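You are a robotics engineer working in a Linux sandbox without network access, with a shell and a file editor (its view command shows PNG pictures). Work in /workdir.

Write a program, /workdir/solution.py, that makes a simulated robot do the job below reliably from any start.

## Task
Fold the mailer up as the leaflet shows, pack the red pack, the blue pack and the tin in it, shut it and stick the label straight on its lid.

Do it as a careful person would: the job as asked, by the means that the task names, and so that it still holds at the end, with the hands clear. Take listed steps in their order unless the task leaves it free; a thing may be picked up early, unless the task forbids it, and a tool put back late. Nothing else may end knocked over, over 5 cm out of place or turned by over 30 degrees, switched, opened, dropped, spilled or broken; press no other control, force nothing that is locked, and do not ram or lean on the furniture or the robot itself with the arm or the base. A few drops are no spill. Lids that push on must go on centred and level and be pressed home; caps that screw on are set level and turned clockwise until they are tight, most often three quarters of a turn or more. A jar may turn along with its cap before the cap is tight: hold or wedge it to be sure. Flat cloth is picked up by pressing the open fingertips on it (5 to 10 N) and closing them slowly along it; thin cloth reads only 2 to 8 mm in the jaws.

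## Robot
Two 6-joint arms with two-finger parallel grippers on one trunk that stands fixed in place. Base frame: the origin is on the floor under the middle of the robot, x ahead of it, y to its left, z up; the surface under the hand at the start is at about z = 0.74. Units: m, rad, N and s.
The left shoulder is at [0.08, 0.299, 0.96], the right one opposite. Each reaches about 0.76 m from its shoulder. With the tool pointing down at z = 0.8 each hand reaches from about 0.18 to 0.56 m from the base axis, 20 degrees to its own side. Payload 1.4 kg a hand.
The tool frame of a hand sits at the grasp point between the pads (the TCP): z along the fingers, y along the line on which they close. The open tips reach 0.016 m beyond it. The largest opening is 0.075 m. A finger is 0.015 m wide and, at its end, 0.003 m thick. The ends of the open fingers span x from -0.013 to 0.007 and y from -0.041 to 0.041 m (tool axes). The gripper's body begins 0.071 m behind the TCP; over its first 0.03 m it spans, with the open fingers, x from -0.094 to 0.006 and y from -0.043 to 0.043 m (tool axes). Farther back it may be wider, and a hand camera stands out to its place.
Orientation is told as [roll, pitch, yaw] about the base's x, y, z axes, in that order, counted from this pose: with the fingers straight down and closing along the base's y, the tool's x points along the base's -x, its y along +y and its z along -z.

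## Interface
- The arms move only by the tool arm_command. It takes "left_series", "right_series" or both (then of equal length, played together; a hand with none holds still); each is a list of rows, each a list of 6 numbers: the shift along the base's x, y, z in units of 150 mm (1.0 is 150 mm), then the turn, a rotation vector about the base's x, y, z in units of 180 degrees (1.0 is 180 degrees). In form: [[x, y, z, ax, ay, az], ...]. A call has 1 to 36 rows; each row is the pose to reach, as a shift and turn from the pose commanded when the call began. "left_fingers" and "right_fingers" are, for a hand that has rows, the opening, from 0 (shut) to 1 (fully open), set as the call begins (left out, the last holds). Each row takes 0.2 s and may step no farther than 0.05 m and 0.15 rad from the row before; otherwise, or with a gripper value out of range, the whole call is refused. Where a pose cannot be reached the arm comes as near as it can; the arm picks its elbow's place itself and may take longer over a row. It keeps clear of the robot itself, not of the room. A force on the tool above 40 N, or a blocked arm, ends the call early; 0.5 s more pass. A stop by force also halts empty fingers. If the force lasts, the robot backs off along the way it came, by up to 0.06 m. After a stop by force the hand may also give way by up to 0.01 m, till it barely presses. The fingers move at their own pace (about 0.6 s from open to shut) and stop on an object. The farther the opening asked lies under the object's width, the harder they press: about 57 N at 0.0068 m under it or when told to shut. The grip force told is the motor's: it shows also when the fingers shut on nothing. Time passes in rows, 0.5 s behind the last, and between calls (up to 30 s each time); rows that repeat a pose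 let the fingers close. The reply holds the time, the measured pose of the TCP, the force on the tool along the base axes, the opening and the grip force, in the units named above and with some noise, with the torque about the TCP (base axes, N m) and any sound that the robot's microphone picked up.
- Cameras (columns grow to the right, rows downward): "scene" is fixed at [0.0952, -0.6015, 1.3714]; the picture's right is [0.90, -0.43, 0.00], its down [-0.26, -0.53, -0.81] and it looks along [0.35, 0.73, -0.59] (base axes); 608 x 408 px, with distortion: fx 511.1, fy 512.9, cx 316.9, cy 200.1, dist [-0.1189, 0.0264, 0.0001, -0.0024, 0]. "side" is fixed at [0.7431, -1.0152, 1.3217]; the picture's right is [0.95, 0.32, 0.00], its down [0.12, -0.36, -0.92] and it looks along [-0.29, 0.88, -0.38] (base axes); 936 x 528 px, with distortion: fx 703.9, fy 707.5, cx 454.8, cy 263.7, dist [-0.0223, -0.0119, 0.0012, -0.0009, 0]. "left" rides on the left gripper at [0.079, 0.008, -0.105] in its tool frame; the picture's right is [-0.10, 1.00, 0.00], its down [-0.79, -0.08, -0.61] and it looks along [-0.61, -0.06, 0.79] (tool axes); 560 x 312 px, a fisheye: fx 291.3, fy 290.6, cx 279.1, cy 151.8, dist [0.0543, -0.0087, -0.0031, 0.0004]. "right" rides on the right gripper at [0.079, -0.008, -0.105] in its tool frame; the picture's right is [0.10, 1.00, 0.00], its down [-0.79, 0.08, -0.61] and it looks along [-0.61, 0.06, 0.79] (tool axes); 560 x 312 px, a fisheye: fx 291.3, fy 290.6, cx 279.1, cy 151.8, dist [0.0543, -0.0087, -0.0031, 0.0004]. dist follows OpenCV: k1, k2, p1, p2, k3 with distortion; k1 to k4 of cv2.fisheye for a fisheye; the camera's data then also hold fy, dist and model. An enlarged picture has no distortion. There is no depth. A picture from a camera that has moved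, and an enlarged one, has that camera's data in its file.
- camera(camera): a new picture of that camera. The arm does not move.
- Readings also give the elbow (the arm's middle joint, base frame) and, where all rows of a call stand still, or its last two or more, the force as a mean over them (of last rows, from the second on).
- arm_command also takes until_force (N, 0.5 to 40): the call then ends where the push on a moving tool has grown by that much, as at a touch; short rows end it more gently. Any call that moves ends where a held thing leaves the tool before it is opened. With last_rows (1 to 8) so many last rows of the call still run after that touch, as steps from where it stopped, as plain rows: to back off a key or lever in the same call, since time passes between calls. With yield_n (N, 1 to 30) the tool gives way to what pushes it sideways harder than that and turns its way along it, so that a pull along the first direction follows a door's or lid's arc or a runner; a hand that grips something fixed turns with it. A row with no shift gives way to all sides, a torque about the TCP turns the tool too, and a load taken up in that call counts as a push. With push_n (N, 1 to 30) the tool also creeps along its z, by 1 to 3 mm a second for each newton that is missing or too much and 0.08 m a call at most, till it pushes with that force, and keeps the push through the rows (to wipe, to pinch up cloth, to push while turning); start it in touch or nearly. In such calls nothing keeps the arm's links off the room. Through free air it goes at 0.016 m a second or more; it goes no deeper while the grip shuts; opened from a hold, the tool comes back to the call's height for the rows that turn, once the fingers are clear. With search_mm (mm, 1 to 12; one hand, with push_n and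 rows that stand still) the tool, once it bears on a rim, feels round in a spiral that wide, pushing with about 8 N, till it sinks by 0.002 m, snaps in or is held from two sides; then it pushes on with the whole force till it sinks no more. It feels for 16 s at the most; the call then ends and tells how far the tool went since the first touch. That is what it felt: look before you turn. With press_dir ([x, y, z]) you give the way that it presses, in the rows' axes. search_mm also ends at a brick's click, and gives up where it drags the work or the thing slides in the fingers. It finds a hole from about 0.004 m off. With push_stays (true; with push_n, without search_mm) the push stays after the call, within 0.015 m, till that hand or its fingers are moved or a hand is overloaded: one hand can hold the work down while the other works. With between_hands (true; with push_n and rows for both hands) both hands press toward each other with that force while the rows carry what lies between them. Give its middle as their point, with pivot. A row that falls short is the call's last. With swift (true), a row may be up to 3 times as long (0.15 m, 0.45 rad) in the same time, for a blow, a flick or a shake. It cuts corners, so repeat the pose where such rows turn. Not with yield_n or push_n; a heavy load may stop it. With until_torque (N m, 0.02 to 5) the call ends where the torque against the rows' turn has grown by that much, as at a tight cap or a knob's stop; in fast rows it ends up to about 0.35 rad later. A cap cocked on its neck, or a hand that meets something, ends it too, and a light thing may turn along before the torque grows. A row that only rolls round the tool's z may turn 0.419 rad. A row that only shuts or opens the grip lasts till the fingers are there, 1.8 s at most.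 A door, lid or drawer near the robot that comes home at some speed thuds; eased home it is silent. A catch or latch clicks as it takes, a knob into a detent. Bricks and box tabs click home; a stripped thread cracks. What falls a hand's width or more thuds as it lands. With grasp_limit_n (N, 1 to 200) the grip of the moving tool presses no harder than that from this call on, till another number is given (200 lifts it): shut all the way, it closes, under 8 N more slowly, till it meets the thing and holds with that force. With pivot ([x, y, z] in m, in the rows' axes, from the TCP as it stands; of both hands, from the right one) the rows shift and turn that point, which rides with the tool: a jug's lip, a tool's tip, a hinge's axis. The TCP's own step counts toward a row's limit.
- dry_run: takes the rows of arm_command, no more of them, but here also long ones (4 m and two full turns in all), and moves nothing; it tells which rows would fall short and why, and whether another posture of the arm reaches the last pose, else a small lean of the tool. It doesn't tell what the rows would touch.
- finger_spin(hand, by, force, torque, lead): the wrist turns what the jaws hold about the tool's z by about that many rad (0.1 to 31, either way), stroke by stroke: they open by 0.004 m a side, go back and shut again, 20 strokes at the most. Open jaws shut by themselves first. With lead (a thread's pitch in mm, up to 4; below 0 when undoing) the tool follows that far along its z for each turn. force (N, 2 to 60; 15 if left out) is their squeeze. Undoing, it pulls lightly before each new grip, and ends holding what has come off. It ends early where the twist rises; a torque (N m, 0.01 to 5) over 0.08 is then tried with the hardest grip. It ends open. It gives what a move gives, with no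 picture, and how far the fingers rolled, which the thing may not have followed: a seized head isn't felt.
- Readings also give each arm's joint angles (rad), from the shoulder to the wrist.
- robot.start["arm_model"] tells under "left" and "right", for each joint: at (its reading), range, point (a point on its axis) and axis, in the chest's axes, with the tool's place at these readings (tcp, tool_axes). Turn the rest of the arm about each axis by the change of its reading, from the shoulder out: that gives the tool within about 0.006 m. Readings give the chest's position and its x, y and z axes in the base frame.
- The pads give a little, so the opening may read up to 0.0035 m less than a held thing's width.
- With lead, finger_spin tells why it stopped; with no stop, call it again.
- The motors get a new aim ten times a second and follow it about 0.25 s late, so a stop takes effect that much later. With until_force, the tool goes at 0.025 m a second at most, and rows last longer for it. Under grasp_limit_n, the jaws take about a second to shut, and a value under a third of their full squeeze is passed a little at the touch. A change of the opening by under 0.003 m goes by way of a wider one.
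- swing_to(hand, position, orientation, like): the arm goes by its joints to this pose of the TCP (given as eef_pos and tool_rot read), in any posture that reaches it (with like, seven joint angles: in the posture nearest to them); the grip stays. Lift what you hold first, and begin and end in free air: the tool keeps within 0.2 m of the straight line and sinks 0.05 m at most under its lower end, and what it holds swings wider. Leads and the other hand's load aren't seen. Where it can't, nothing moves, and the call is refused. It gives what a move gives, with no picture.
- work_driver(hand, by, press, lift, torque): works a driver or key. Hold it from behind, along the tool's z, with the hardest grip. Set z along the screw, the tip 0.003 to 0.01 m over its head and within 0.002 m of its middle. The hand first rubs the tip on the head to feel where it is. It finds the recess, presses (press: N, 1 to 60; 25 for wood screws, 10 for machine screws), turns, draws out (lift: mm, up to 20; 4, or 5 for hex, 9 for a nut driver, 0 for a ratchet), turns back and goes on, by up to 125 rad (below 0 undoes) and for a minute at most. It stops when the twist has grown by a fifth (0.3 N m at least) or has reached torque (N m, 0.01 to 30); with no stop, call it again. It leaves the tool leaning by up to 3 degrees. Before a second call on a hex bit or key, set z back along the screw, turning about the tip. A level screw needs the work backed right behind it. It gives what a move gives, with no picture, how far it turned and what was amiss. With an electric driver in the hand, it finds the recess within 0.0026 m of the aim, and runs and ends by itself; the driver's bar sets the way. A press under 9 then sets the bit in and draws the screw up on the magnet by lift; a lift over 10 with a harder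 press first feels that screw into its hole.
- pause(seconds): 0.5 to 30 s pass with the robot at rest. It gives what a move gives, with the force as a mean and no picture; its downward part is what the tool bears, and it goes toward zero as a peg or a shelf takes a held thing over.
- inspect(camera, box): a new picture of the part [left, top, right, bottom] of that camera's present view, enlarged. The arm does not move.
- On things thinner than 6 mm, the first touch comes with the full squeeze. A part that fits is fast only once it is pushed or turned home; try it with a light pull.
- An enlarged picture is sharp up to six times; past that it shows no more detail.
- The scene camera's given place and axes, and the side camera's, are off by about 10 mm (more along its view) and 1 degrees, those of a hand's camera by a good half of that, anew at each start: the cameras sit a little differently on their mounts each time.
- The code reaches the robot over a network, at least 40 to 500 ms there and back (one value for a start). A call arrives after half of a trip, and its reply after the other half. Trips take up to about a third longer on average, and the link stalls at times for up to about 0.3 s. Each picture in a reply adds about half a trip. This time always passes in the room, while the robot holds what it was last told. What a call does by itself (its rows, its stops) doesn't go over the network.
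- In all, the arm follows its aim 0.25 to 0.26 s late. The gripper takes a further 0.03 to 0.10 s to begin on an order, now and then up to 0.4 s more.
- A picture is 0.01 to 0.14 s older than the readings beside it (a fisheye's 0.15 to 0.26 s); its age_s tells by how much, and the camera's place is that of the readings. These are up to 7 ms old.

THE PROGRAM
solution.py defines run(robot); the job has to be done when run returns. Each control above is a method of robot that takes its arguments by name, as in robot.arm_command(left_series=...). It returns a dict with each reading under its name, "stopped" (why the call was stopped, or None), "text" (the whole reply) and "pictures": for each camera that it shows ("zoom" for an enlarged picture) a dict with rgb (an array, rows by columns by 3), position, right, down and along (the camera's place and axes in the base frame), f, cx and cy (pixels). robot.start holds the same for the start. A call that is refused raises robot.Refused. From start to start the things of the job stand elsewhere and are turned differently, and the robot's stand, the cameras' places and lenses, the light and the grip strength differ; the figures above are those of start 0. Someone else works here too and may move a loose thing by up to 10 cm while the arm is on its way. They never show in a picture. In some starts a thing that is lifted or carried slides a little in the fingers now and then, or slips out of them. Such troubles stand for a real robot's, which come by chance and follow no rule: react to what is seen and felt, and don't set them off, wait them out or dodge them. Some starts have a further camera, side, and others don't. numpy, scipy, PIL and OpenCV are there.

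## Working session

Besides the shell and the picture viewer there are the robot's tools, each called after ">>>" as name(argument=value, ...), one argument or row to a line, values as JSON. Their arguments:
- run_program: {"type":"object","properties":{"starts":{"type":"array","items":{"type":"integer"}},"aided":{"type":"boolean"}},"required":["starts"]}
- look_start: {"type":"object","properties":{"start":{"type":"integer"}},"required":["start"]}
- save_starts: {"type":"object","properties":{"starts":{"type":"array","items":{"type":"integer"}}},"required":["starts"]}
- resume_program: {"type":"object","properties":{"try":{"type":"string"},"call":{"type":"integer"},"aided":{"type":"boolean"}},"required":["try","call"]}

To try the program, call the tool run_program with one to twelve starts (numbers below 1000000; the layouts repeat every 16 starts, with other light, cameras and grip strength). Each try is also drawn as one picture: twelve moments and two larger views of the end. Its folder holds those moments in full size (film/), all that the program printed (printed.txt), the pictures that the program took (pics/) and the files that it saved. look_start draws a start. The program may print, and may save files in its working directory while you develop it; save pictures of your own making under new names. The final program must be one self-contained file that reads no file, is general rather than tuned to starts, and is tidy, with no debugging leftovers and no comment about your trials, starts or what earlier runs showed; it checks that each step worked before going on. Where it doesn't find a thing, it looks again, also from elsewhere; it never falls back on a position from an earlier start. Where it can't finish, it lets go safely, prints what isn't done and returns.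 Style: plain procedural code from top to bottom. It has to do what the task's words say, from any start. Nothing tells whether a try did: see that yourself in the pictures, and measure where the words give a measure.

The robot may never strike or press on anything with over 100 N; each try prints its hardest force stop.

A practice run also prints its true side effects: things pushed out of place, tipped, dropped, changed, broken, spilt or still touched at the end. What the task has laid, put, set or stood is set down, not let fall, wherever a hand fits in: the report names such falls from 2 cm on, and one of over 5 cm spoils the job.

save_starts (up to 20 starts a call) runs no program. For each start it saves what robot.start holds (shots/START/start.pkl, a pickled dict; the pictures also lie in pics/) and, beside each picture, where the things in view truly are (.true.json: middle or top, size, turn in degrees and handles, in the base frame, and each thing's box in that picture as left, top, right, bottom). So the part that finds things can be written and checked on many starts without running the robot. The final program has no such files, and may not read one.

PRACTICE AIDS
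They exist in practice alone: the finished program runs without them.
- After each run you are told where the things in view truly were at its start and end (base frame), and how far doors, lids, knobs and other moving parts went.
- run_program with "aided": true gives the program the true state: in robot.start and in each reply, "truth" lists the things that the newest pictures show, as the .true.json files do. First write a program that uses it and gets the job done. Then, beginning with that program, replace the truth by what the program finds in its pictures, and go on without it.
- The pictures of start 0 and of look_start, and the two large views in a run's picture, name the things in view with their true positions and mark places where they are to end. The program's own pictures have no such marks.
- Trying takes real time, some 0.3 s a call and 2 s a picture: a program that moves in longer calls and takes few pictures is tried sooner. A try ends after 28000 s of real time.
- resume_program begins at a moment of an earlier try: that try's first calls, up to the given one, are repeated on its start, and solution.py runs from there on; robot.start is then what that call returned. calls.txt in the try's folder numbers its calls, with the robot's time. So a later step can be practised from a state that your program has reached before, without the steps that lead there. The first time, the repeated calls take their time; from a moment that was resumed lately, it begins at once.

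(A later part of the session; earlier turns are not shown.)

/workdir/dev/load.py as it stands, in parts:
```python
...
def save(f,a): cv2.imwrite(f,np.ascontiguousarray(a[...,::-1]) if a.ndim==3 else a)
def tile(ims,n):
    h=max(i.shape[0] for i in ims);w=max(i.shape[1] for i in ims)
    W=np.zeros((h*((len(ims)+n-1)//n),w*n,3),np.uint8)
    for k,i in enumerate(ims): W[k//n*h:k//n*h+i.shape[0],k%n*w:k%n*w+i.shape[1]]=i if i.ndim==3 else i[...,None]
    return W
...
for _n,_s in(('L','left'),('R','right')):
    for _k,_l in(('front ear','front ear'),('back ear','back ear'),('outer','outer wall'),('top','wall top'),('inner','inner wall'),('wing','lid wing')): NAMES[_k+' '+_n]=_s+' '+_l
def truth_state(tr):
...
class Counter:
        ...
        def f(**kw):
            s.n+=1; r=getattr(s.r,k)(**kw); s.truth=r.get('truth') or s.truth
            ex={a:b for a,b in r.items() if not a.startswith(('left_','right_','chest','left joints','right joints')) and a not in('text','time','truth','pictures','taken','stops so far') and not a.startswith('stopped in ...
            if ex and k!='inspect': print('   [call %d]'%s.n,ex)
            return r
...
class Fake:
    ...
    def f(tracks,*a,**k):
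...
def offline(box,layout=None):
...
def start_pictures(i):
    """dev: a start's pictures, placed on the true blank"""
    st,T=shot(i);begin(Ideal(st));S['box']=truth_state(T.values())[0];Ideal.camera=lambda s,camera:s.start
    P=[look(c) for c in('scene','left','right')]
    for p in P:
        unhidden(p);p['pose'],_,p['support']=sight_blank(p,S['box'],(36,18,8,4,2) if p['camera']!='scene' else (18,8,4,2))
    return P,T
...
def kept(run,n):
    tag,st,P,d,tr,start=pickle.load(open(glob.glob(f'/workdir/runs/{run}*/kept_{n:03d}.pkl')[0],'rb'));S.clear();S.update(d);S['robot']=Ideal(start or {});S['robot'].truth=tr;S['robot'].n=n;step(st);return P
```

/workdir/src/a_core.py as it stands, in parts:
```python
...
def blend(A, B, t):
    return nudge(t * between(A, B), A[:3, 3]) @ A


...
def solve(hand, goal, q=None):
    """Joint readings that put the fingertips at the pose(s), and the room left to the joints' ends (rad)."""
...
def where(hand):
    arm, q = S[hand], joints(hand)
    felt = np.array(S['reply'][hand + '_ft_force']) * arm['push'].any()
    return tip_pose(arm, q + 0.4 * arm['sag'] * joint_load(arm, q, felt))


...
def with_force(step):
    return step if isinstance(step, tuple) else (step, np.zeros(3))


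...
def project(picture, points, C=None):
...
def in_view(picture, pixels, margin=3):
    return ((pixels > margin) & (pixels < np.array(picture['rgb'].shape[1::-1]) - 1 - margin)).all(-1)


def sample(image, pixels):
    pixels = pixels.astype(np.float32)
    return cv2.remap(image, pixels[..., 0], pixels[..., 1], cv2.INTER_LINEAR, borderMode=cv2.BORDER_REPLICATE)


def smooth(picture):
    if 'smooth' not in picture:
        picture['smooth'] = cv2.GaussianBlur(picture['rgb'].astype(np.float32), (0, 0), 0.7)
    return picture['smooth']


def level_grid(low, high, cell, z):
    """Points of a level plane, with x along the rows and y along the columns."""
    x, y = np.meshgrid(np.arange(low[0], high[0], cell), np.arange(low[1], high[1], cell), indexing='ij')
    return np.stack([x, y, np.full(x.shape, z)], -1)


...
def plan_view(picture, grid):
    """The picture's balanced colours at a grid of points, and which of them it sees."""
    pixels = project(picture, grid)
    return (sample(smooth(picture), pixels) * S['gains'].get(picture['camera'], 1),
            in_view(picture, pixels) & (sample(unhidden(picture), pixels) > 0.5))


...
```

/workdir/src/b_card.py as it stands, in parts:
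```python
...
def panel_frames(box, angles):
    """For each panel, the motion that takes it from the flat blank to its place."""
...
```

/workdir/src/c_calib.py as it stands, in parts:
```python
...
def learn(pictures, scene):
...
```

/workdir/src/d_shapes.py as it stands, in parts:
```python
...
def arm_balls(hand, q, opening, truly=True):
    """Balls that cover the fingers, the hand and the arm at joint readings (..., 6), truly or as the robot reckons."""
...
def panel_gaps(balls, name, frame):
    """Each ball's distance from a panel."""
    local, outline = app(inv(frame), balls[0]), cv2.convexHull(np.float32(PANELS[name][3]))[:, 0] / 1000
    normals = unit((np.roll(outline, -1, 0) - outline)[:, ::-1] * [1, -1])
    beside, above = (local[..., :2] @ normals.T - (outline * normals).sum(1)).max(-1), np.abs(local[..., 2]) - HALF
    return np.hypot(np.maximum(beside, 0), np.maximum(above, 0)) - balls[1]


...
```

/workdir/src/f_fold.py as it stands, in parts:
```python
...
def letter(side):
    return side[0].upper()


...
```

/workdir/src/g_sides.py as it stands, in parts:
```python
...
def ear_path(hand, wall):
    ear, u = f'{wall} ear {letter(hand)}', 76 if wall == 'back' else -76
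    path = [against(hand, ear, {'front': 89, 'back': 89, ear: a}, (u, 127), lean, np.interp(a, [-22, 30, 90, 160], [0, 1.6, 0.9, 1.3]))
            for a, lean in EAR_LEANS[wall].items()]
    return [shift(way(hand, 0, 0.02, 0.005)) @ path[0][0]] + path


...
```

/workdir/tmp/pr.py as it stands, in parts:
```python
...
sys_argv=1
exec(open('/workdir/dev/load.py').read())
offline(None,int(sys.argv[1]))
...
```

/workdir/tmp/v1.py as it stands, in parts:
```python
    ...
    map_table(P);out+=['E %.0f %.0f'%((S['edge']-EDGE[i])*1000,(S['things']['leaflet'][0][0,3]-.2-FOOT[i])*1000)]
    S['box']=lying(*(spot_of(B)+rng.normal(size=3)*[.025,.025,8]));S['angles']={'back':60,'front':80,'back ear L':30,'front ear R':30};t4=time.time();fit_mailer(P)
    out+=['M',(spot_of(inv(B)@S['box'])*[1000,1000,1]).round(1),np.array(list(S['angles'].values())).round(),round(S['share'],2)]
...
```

View /workdir/tmp/a.jpg

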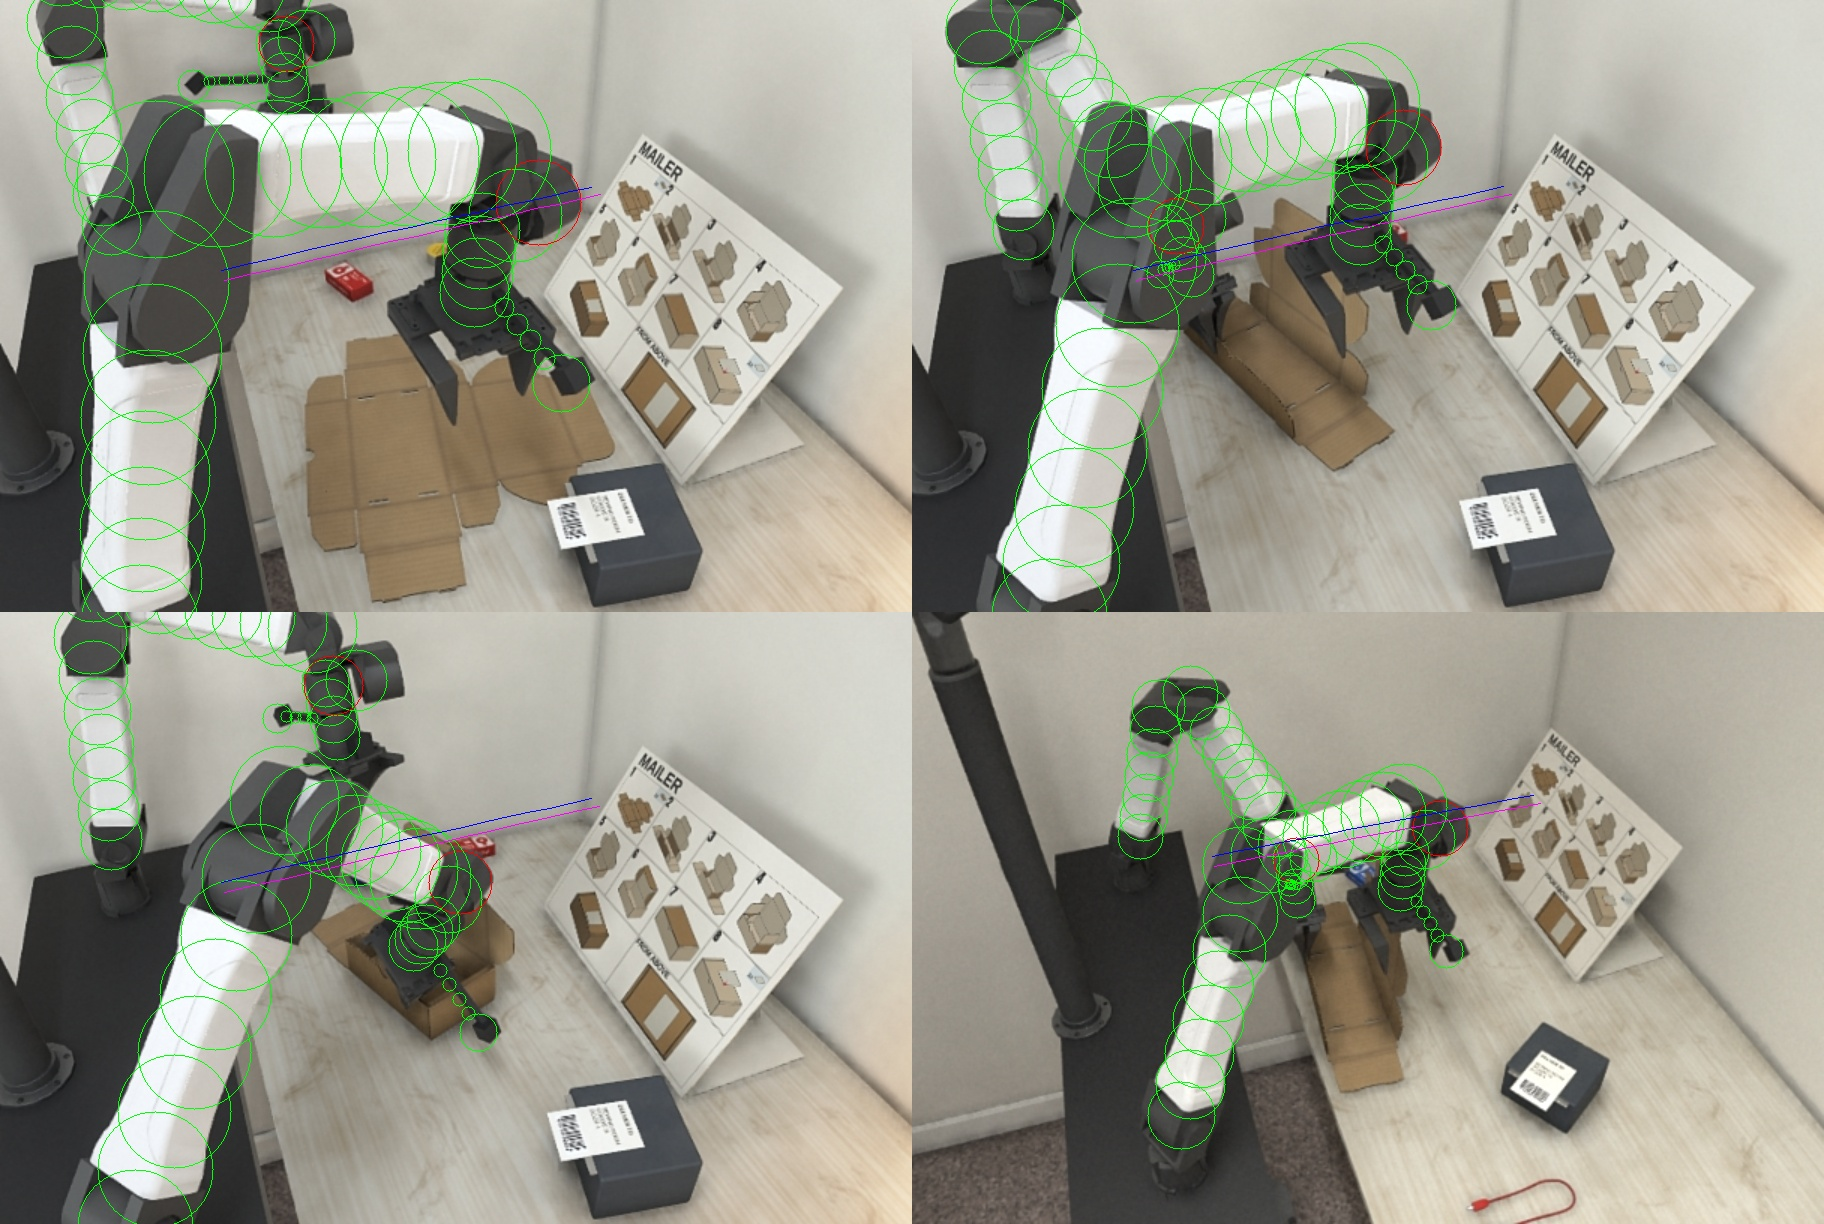

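```bash
cd /workdir; cat > tmp/a1.py <<'E'
exec(open('/workdir/dev/load.py').read())
ims=[]
g=level_grid((.1,.25),(1.0,.62),.002,TABLE)
for run,ns in (('075_start16',(127,151,493,172)),('072_start0',None),('075_start24',None)):
  if ns is None:
    ns=[int(f[-7:-4]) for f in sorted(glob.glob(f'runs/{run}/kept_*'))];ns=[n for n in ns if len(kept(run,n))==1][:1]+ns[1:2]
  for n in ns:
    p=kept(run,n)[-1]
    im=np.uint8(np.clip(plan_view(p,g)[0],0,255)*in_view(p,project(p,g))[...,None])
    for y in(.4,.45,.5,.55): im[::6,int((y-.25)/.002)]=(255,0,0)
    cv2.putText(im,run[-4:]+p['camera'],(2,14),0,.5,(0,0,255),1);ims.append(im)
save('tmp/a.jpg',tile(ims,8))
E
python3 tmp/a1.py
```

```text
(no output)
```

View /workdir/tmp/a.jpg

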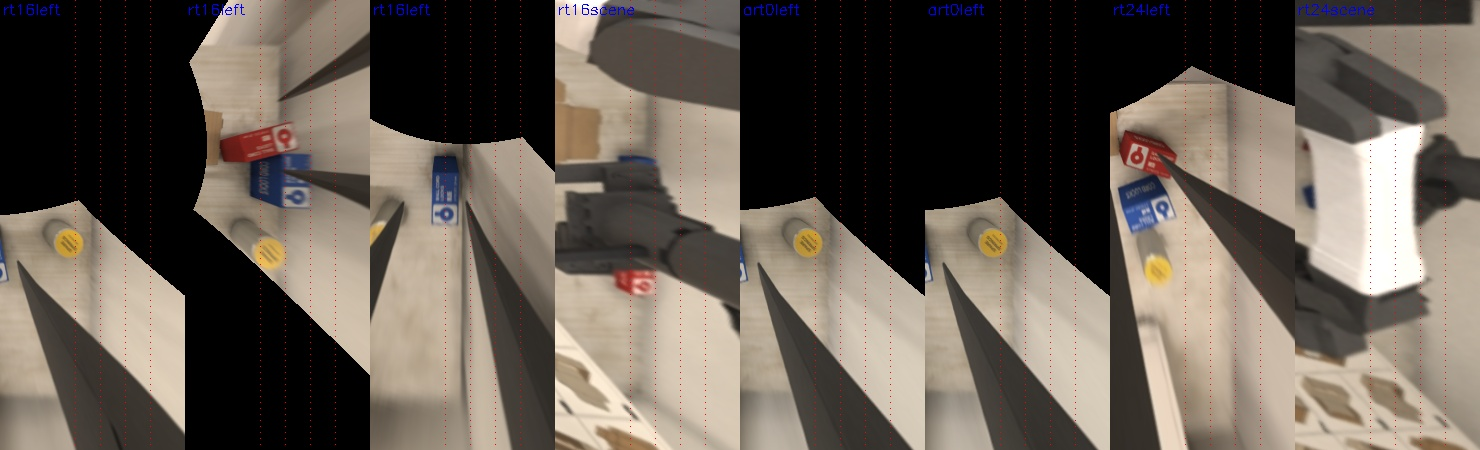

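```bash
cd /workdir; ls shots | tr '\n' ' '; cat > tmp/a1.py <<'E'
exec(open('/workdir/dev/load.py').read())
ims=[]
g=level_grid((.25,.3),(.8,.62),.002,TABLE)
def edge(P):
    grid=level_grid((0.3,0.37),(0.8,0.62),0.003,TABLE);R=[]
    for p in P:
        rgb,seen=plan_view(p,grid);L=np.log(rgb+8)
        R.append(np.where((seen[:,3:]&seen[:,:-3])[...,None],L[:,3:]-L[:,:-3],np.nan))
    R=np.concatenate(R);n=np.isfinite(R[...,0]).sum(0);m=np.nan_to_num(np.nanmedian(R,0))*(n>20)[:,None]
    y=grid[0,:-3,1]+.0045
    return y,m
import warnings;warnings.simplefilter('ignore')
def rep(tag,P):
    y,m=edge(P);a=-m[:,1];b=m[:,2]-m[:,1]
    print(tag,'dark %.3f (%.2f) hue %.3f (%.3f) bright %.3f (%.2f)'%(y[a.argmax()],a.max(),y[b.argmax()],b.max(),y[a.argmin()],-a.min()),end=' ')
for i in range(16):
    P,T=start_pictures(i);p=P[1]
    im=np.uint8(np.clip(plan_view(p,g)[0],0,255)*in_view(p,project(p,g))[...,None])
    for y in(.4,.45,.5,.55): im[::6,int((y-.3)/.002)]=(255,0,0)
    cv2.putText(im,str(i),(2,14),0,.5,(0,0,255),1);ims.append(im)
    rep(i,P[1:2]);print('wares %.3f'%max(T[n]['centre'][1] for n in WARES if n in T))
save('tmp/a.jpg',tile(ims,8))
for f in sorted(glob.glob('runs/07*/kept_*')):
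    if os.path.getsize(f)>8e6:
        P=kept(f.split('/')[1],int(f[-7:-4]))
        if len(P)>5:
            S['robot'].camera=None
            try: learn(P[:-1],P[-1])
            except Exception as e: pass
            rep(f,P[:-1]);print()
E
python3 tmp/a1.py | grep -v rms
```

```text
0 1 10 11 12 13 14 15 2 3 4 5 6 7 8 9 0 dark 0.429 (0.40) hue 0.432 (0.033) bright 0.447 (0.32) wares 0.364
1 dark 0.432 (0.25) hue 0.438 (0.027) bright 0.447 (0.22) wares 0.345
2 dark 0.432 (0.59) hue 0.468 (0.035) bright 0.447 (0.51) wares 0.331
3 dark 0.483 (0.38) hue 0.483 (0.043) bright 0.498 (0.24) wares 0.408
4 dark 0.531 (0.36) hue 0.486 (0.026) bright 0.549 (0.26) wares 0.456
5 dark 0.432 (0.49) hue 0.438 (0.030) bright 0.444 (0.40) wares 0.352
6 dark 0.483 (0.46) hue 0.489 (0.025) bright 0.495 (0.35) wares 0.419
7 dark 0.480 (0.35) hue 0.408 (0.027) bright 0.492 (0.28) wares 0.407
8 dark 0.480 (0.25) hue 0.480 (0.028) bright 0.495 (0.20) wares 0.319
9 dark 0.435 (0.34) hue 0.441 (0.024) bright 0.450 (0.26) wares 0.291
10 dark 0.483 (0.33) hue 0.480 (0.027) bright 0.498 (0.29) wares 0.382
11 dark 0.483 (0.35) hue 0.486 (0.020) bright 0.498 (0.27) wares 0.399
12 dark 0.483 (0.34) hue 0.489 (0.018) bright 0.495 (0.29) wares 0.411
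13 dark 0.480 (0.24) hue 0.483 (0.029) bright 0.498 (0.20) wares 0.354
14 dark 0.480 (0.25) hue 0.486 (0.018) bright 0.492 (0.22) wares 0.369
15 dark 0.432 (0.41) hue 0.381 (0.028) bright 0.444 (0.28) wares 0.353
runs/070_start3/kept_053.pkl dark 0.471 (0.04) hue 0.477 (0.014) bright 0.501 (0.03) 
runs/070_start8/kept_053.pkl dark 0.480 (0.04) hue 0.492 (0.012) bright 0.516 (0.02) 
runs/072_start0/kept_053.pkl dark 0.420 (0.02) hue 0.468 (0.007) bright 0.459 (0.02) 
runs/072_start10/kept_053.pkl dark 0.483 (0.04) hue 0.417 (0.005) bright 0.516 (0.02) 
runs/075_start16/kept_053.pkl dark 0.426 (0.04) hue 0.444 (0.008) bright 0.459 (0.02) 
runs/075_start16/kept_124.pkl dark 0.417 (0.03) hue 0.432 (0.007) bright 0.456 (0.02) 
runs/075_start24/kept_053.pkl dark 0.486 (0.06) hue 0.498 (0.008) bright 0.531 (0.02) 
```

View /workdir/tmp/a.jpg

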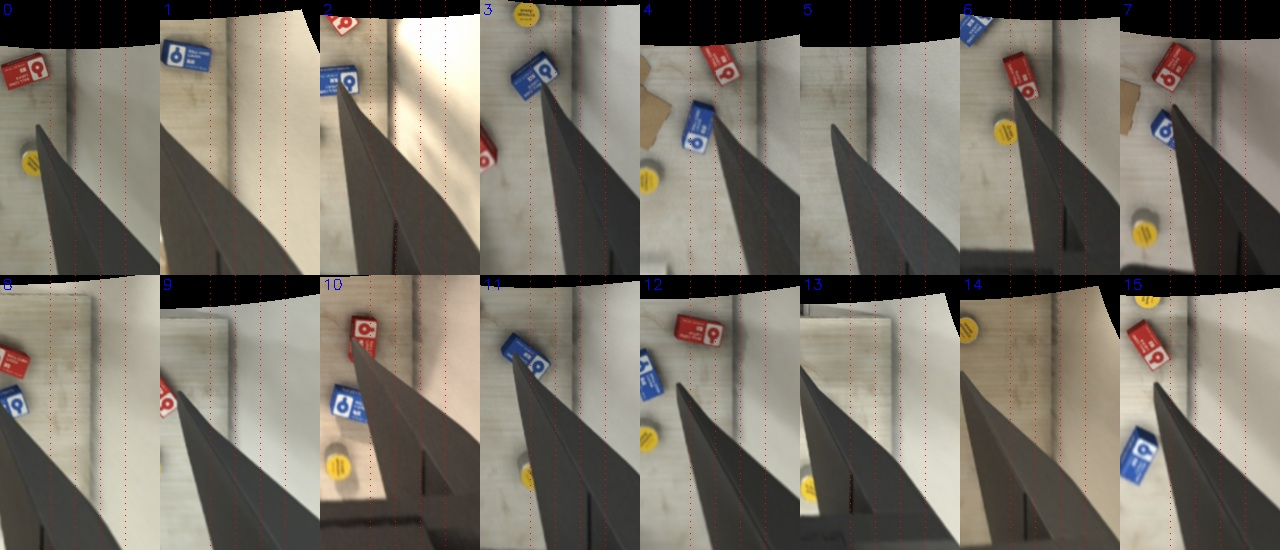

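```bash
cd /workdir; cat > tmp/a1.py <<'E'
exec(open('/workdir/dev/load.py').read())
for run,n in (('075_start16',53),('075_start24',53),('072_start10',53),('070_start3',53)):
    P=kept(run,n);T={t['name']:t for t in S['robot'].start['truth']}
    globals()['search']=lambda *a:np.eye(4)
    learn(P[:-1],P[-1]);G=S['box']@inv(truth_state(T.values())[0])
    c=app(G,T['tin']['centre']);g=level_grid(c[:2]-.04,c[:2]+.04,.002,.761);print(run,{k:v.round(2) for k,v in S['gains'].items()})
    o=[]
    for p in P:
        rgb,seen=plan_view(p,g)
        if seen.mean()>.6:
            L=np.log(rgb+8);gb=L[...,1]-L[...,2];k=gb>np.percentile(gb,90);o.append('%s gb%.2f rg%.2f G%.0f'%(p['camera'][0],np.median(gb[k]),np.median((L[...,0]-L[...,1])[k]),np.median(rgb[...,1][k])))
    print(' | '.join(o))
print(np.log(CARD+8)[:2]-np.log(CARD+8)[1:])
for n in (127,151,511):
    p=kept('075_start16',n)[0];L=np.log(smooth(p)*S['gains']['left']+8);gb=L[...,1]-L[...,2];k=(gb>.5)&(L[...,0]-L[...,1]<.3);print(n,k.sum(),np.percentile(gb[k],[10,50,90]),np.percentile((L[...,0]-L[...,1])[k],[10,50,90]))
E
python3 tmp/a1.py | grep -v rms
```

```text
075_start16 {'scene': array([1.17, 1.1 , 1.04], dtype=float32), 'left': array([1.12, 1.06, 1.  ], dtype=float32), 'right': array([1.21, 1.17, 1.15], dtype=float32)}
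r gb0.52 rg0.18 G184 | r gb0.83 rg0.22 G176
075_start24 {'scene': array([1.11, 1.07, 1.04], dtype=float32), 'left': array([0.92, 0.88, 0.87], dtype=float32), 'right': array([1.22, 1.15, 1.12], dtype=float32)}
l gb0.64 rg0.21 G181 | r gb0.82 rg0.22 G171 | r gb0.64 rg0.20 G176 | r gb0.85 rg0.22 G185
072_start10 {'scene': array([1.19, 1.29, 1.38], dtype=float32), 'left': array([1.15, 1.19, 1.22], dtype=float32), 'right': array([1.17, 1.21, 1.24], dtype=float32)}
l gb0.76 rg0.18 G229 | r gb0.66 rg0.19 G217 | r gb0.87 rg0.21 G222 | s gb1.33 rg0.22 G213
070_start3 {'scene': array([1.3 , 1.21, 1.17], dtype=float32), 'left': array([1.15, 1.08, 1.04], dtype=float32), 'right': array([1.32, 1.24, 1.19], dtype=float32)}
r gb0.81 rg0.22 G164 | s gb1.02 rg0.23 G168
[0.22 0.32]
127 1733 [0.69 0.94 1.07] [0.21 0.24 0.24]
151 732 [0.54 0.63 0.72] [0.19 0.2  0.21]
511 2006 [0.65 0.8  0.9 ] [0.21 0.23 0.24]
```

```bash
cd /workdir; for r in 075_start24 075_start16 072_start10 072_start0; do echo $r; grep "^  ear" runs/$r/printed.txt | sed "s/  */ /g; s/'//g; s/\[ /[/g; s/\. / /g; s/\.\]/]/g; s/front ear /fe/g; s/back ear /be/g; s/ tilt 0//; s/ z741//; s/: /:/g; s/,//g" | cut -c1-170; done; cat > tmp/a1.py <<'E'
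exec(open('/workdir/dev/load.py').read())
ims=[]
for run,n in (('075_start24',208),('075_start24',221),('075_start24',334),('075_start16',288)):
    p=kept(run,n)[0];ims.append(cv2.resize(p['rgb'][:250,110:450],None,fx=1.3,fy=1.3))
save('tmp/a.jpg',tile(ims,4))
E
python3 tmp/a1.py
```

```text
075_start24
 ear r at [45.1 -59.1 24.3] aim [40 -62 20] F [-1 -1 1] box d(17 8 3.7) z742 {front:91 back:78 lid:6 feL:-2 beR:43 wing R:19}
 ear r at [-57.7 -71.3 10.4] aim [-39 -63 20] F [-2 -2 3] box d(18 7 3.1) {front:91 back:78 feL:-2 top L:1 feR:33 beR:43}
 ear r at [41.5 -68.7 18.2] aim [40 -62 20] F [-2 -2 1] box d(10 -3 0.2) z742 {front:91 back:69 feL:-2 outer L:1 feR:26 beR:152 top R:29 wing R:19}
 ear r at [-42.1 -65.5 14.9] aim [-39 -63 20] F [1 -0 0] box d(10 -3 0.2) {front:91 back:69 feL:-2 outer L:1 top L:1 feR:161 beR:87 top R:28}
075_start16
 ear r at [40.7 -67.7 18.5] aim [40 -62 20] F [-3 -2 1] box d(-5 -1 1.0) {front:90 back:75 lid:5 feL:-2 feR:-1 beR:156}
 ear r at [-40.2 -61.9 18.1] aim [-39 -63 20] F [-1 -1 1] box d(-5 -1 1.3) z742 {front:90 back:74 feL:-2 top L:1 feR:161 beR:89}
 ear l at [39.5 66.9 18.4] aim [40 62 20] F [-2 1 1] box d(-1 0 0.6) {front:90 back:86 beL:157 outer L:1 top L:1 wing L:-1 feR:90 outer R:90 top R:81 inner R:98}
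 ear l at [-39.9 63 17 ] aim [-38 63 20] F [-1 1 1] box d(-2 -1 0.6) {front:91 feL:163 beL:90 outer L:1 top L:1 feR:90 beR:90 outer R:90 top R:81 inner R:98 back:86}
072_start10
 ear r at [40.8 -67.7 19.4] aim [40 -62 20] F [-3 -3 1] box d(19 -3 -0.4) z742 {front:90 back:75 feL:-2 beR:153}
 ear r at [-39.5 -64.4 17.7] aim [-39 -63 20] F [2 -1 -0] box d(20 -2 0.0) {front:90 back:74 feL:-2 top L:1 feR:162 beR:86}
 ear l at [39.4 66.2 18.8] aim [40 62 19] F [-1 2 -0] box d(19 -4 -0.7) z742 {front:91 back:85 beL:159 top L:1 feR:90 beR:90 outer R:90 top R:81 inner R:98}
 ear l at [-41.7 62.1 18.7] aim [-39 63 20] F [-0 0 -0] box d(19 -4 -1.0) z742 {front:91 feL:162 beL:90 top L:1 feR:90 beR:90 outer R:90 top R:81 inner R:98 back:85}
072_start0
 ear r at [40.5 -68 18.9] aim [40 -62 20] F [-2 -2 0] box d(-5 -2 1.7) {front:89 back:73 feL:2 feR:1 beR:153}
 ear r at [-38.8 -61.7 19 ] aim [-39 -63 20] F [-1 -1 1] box d(-4 -1 2.1) {front:89 back:73 feL:2 top L:1 feR:161 beR:87}
```

View /workdir/tmp/a.jpg

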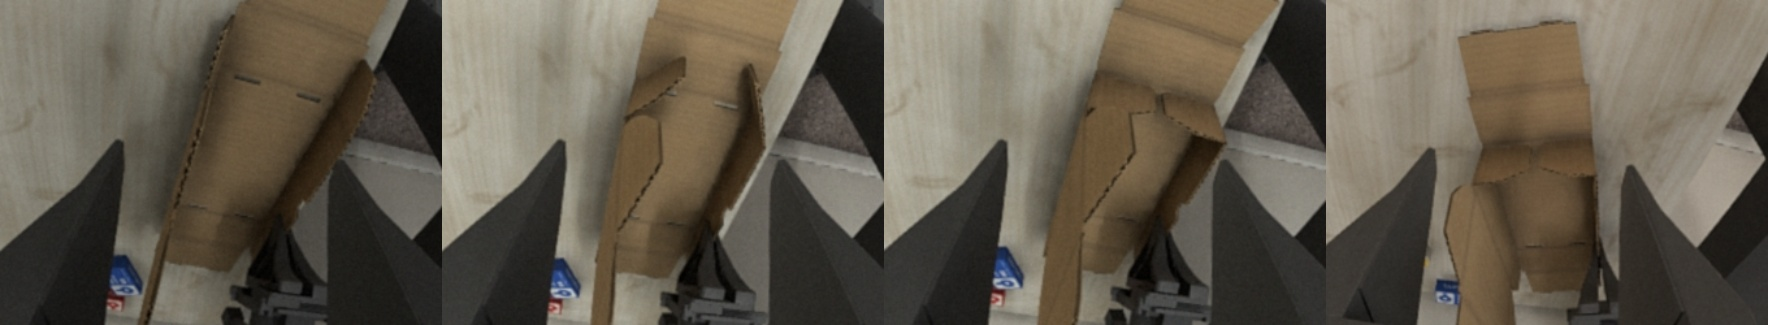

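```bash
cd /workdir; cat > tmp/a1.py <<'E'
exec(open('/workdir/dev/load.py').read())
offline((.37,.05,0))
def gaps(path,back,name='wing R',lid=0):
    Ts=[with_force(p)[0] for p in path];Ts=[blend(a,b,t) for a,b in zip(Ts,Ts[1:]) for t in (0,.5)]+Ts[-1:]
    q,room=solve('right',Ts);F=panel_frames(S['box'],{'back':back,'lid':lid,'front':90})
    return (panel_gaps(arm_balls('right',q,0),name,F[name]).min(1)*1000).round().astype(int),room.min()
def rep():
    p=ear_path('right','back')
    for b in (72,80,88,96): print(b,*gaps(p,b))
    print('  lid',gaps(p,90,'lid')[0].min(),'front ear',gaps(p,90,'front ear R')[0].min(),'front',gaps(p,90,'front')[0].min())
rep()
EAR_LEANS['back']={-22: (0, -5, 42), 30: (0, -5, 46), 60: (0, -24, 46), 90: (0, -38, 42), 120: (-30, -38, 24), 140: (-60, -38, 24),160: (-75, -38, 24)};rep()
E
python3 tmp/a1.py
```

```text
72 [26 16  6 13 16 18 18 28 43 37 45 44 43 40 37] 0.539187503362692
80 [25 15  6 11 19 14 17 19 31 20 28 35 37 35 33] 0.539187503362692
88 [30 22 14 13 16 16 12 12 22  3 10 16 26 30 30] 0.539187503362692
96 [40 33 27 21 19 12 12  9  8 -9 -9 -4 10 15 18] 0.539187503362692
  lid 5 front ear 16 front 15
72 [37 27 17 23 29 33 40 41 46 36 45 44 43 40 37] 0.5172150440409489
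80 [36 26 16 22 29 29 34 33 35 20 28 35 37 35 33] 0.5172150440409489
88 [39 30 21 21 27 27 30 25 26  4 10 15 26 30 30] 0.5172150440409489
96 [46 38 30 25 26 24 24 21 15 -9 -9 -5 10 15 18] 0.5172150440409489
  lid 7 front ear 16 front 15
```

```bash
cd /workdir; cat > tmp/a1.py <<'E'
exec(open('/workdir/dev/load.py').read())
def ear_scores(p,ear):
    gray=np.log(p['rgb'][...,:2].mean(2).astype(np.float32)+8)
    dark=cv2.dilate(cv2.morphologyEx(gray,cv2.MORPH_BLACKHAT,np.ones((7,7))),np.ones((5,5)))
    rim=RIM[(RIM_PANEL==list(PANELS).index(ear))&(np.abs(RIM[:,0])>.095)&(np.abs(RIM[:,1])>.105)]
    A=np.arange(0,121,5)
    px=np.array([project(p,app(panel_frames(S['box'],{**S['angles'],ear:a})[ear],rim)) for a in A])
    return A,np.max([np.minimum(sample(dark,px+d),.5).mean(1) for d in product((-3,0,3),repeat=2)],0)
for run in('072_start0','072_start10','075_start16','075_start24'):
  for f in sorted(glob.glob(f'runs/{run}/kept_*')):
    n=int(f[-7:-4]);P=kept(run,n)
    if STEP[0] in('nudge','take') and len(S['locked'])<11:
        h=P[0]['camera'];o=[]
        for w in('back','front'):
            A,s=ear_scores(P[0],f'{w} ear {letter(h)}');o.append('%s %3d in %.2f out %.2f'%(w,A[s.argmax()],s[(A>=75)&(A<=110)].max(),s[A<60].max()))
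        print(run[4:],n,STEP[0],h[0],' | '.join(o))
E
python3 tmp/a1.py
```

```text
start0 233 take r back   5 in 0.10 out 0.33 | front   5 in 0.08 out 0.30
start0 246 nudge r back  85 in 0.21 out 0.17 | front  95 in 0.16 out 0.13
start10 148 take r back   5 in 0.06 out 0.36 | front   0 in 0.09 out 0.19
start10 160 nudge r back  85 in 0.19 out 0.12 | front  90 in 0.16 out 0.12
start10 199 take l back   0 in 0.18 out 0.29 | front   0 in 0.06 out 0.45
start10 211 nudge l back  60 in 0.21 out 0.22 | front  95 in 0.29 out 0.15
start16 275 take r back   5 in 0.07 out 0.46 | front   0 in 0.08 out 0.37
start16 288 nudge r back  85 in 0.22 out 0.15 | front  95 in 0.25 out 0.12
start16 331 take l back   0 in 0.07 out 0.37 | front   5 in 0.04 out 0.22
start16 352 nudge l back  95 in 0.20 out 0.13 | front  85 in 0.29 out 0.12
start16 360 take l back  85 in 0.20 out 0.11 | front  95 in 0.25 out 0.13
start16 366 nudge l back  90 in 0.21 out 0.15 | front  85 in 0.29 out 0.12
start16 391 take l back  90 in 0.18 out 0.11 | front  85 in 0.24 out 0.13
start16 397 nudge l back 105 in 0.18 out 0.15 | front 100 in 0.25 out 0.14
start24 208 take r back  10 in 0.10 out 0.45 | front  55 in 0.14 out 0.26
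start24 221 nudge r back  35 in 0.09 out 0.36 | front  55 in 0.22 out 0.30
start24 268 take r back  50 in 0.26 out 0.48 | front  20 in 0.22 out 0.39
start24 274 nudge r back  50 in 0.26 out 0.32 | front  40 in 0.25 out 0.39
start24 321 take r back  45 in 0.14 out 0.44 | front  10 in 0.12 out 0.33
start24 334 nudge r back  85 in 0.23 out 0.16 | front  80 in 0.34 out 0.24
start24 395 take r back 100 in 0.38 out 0.26 | front  85 in 0.31 out 0.21
start24 401 nudge r back  85 in 0.36 out 0.26 | front  85 in 0.33 out 0.22
```

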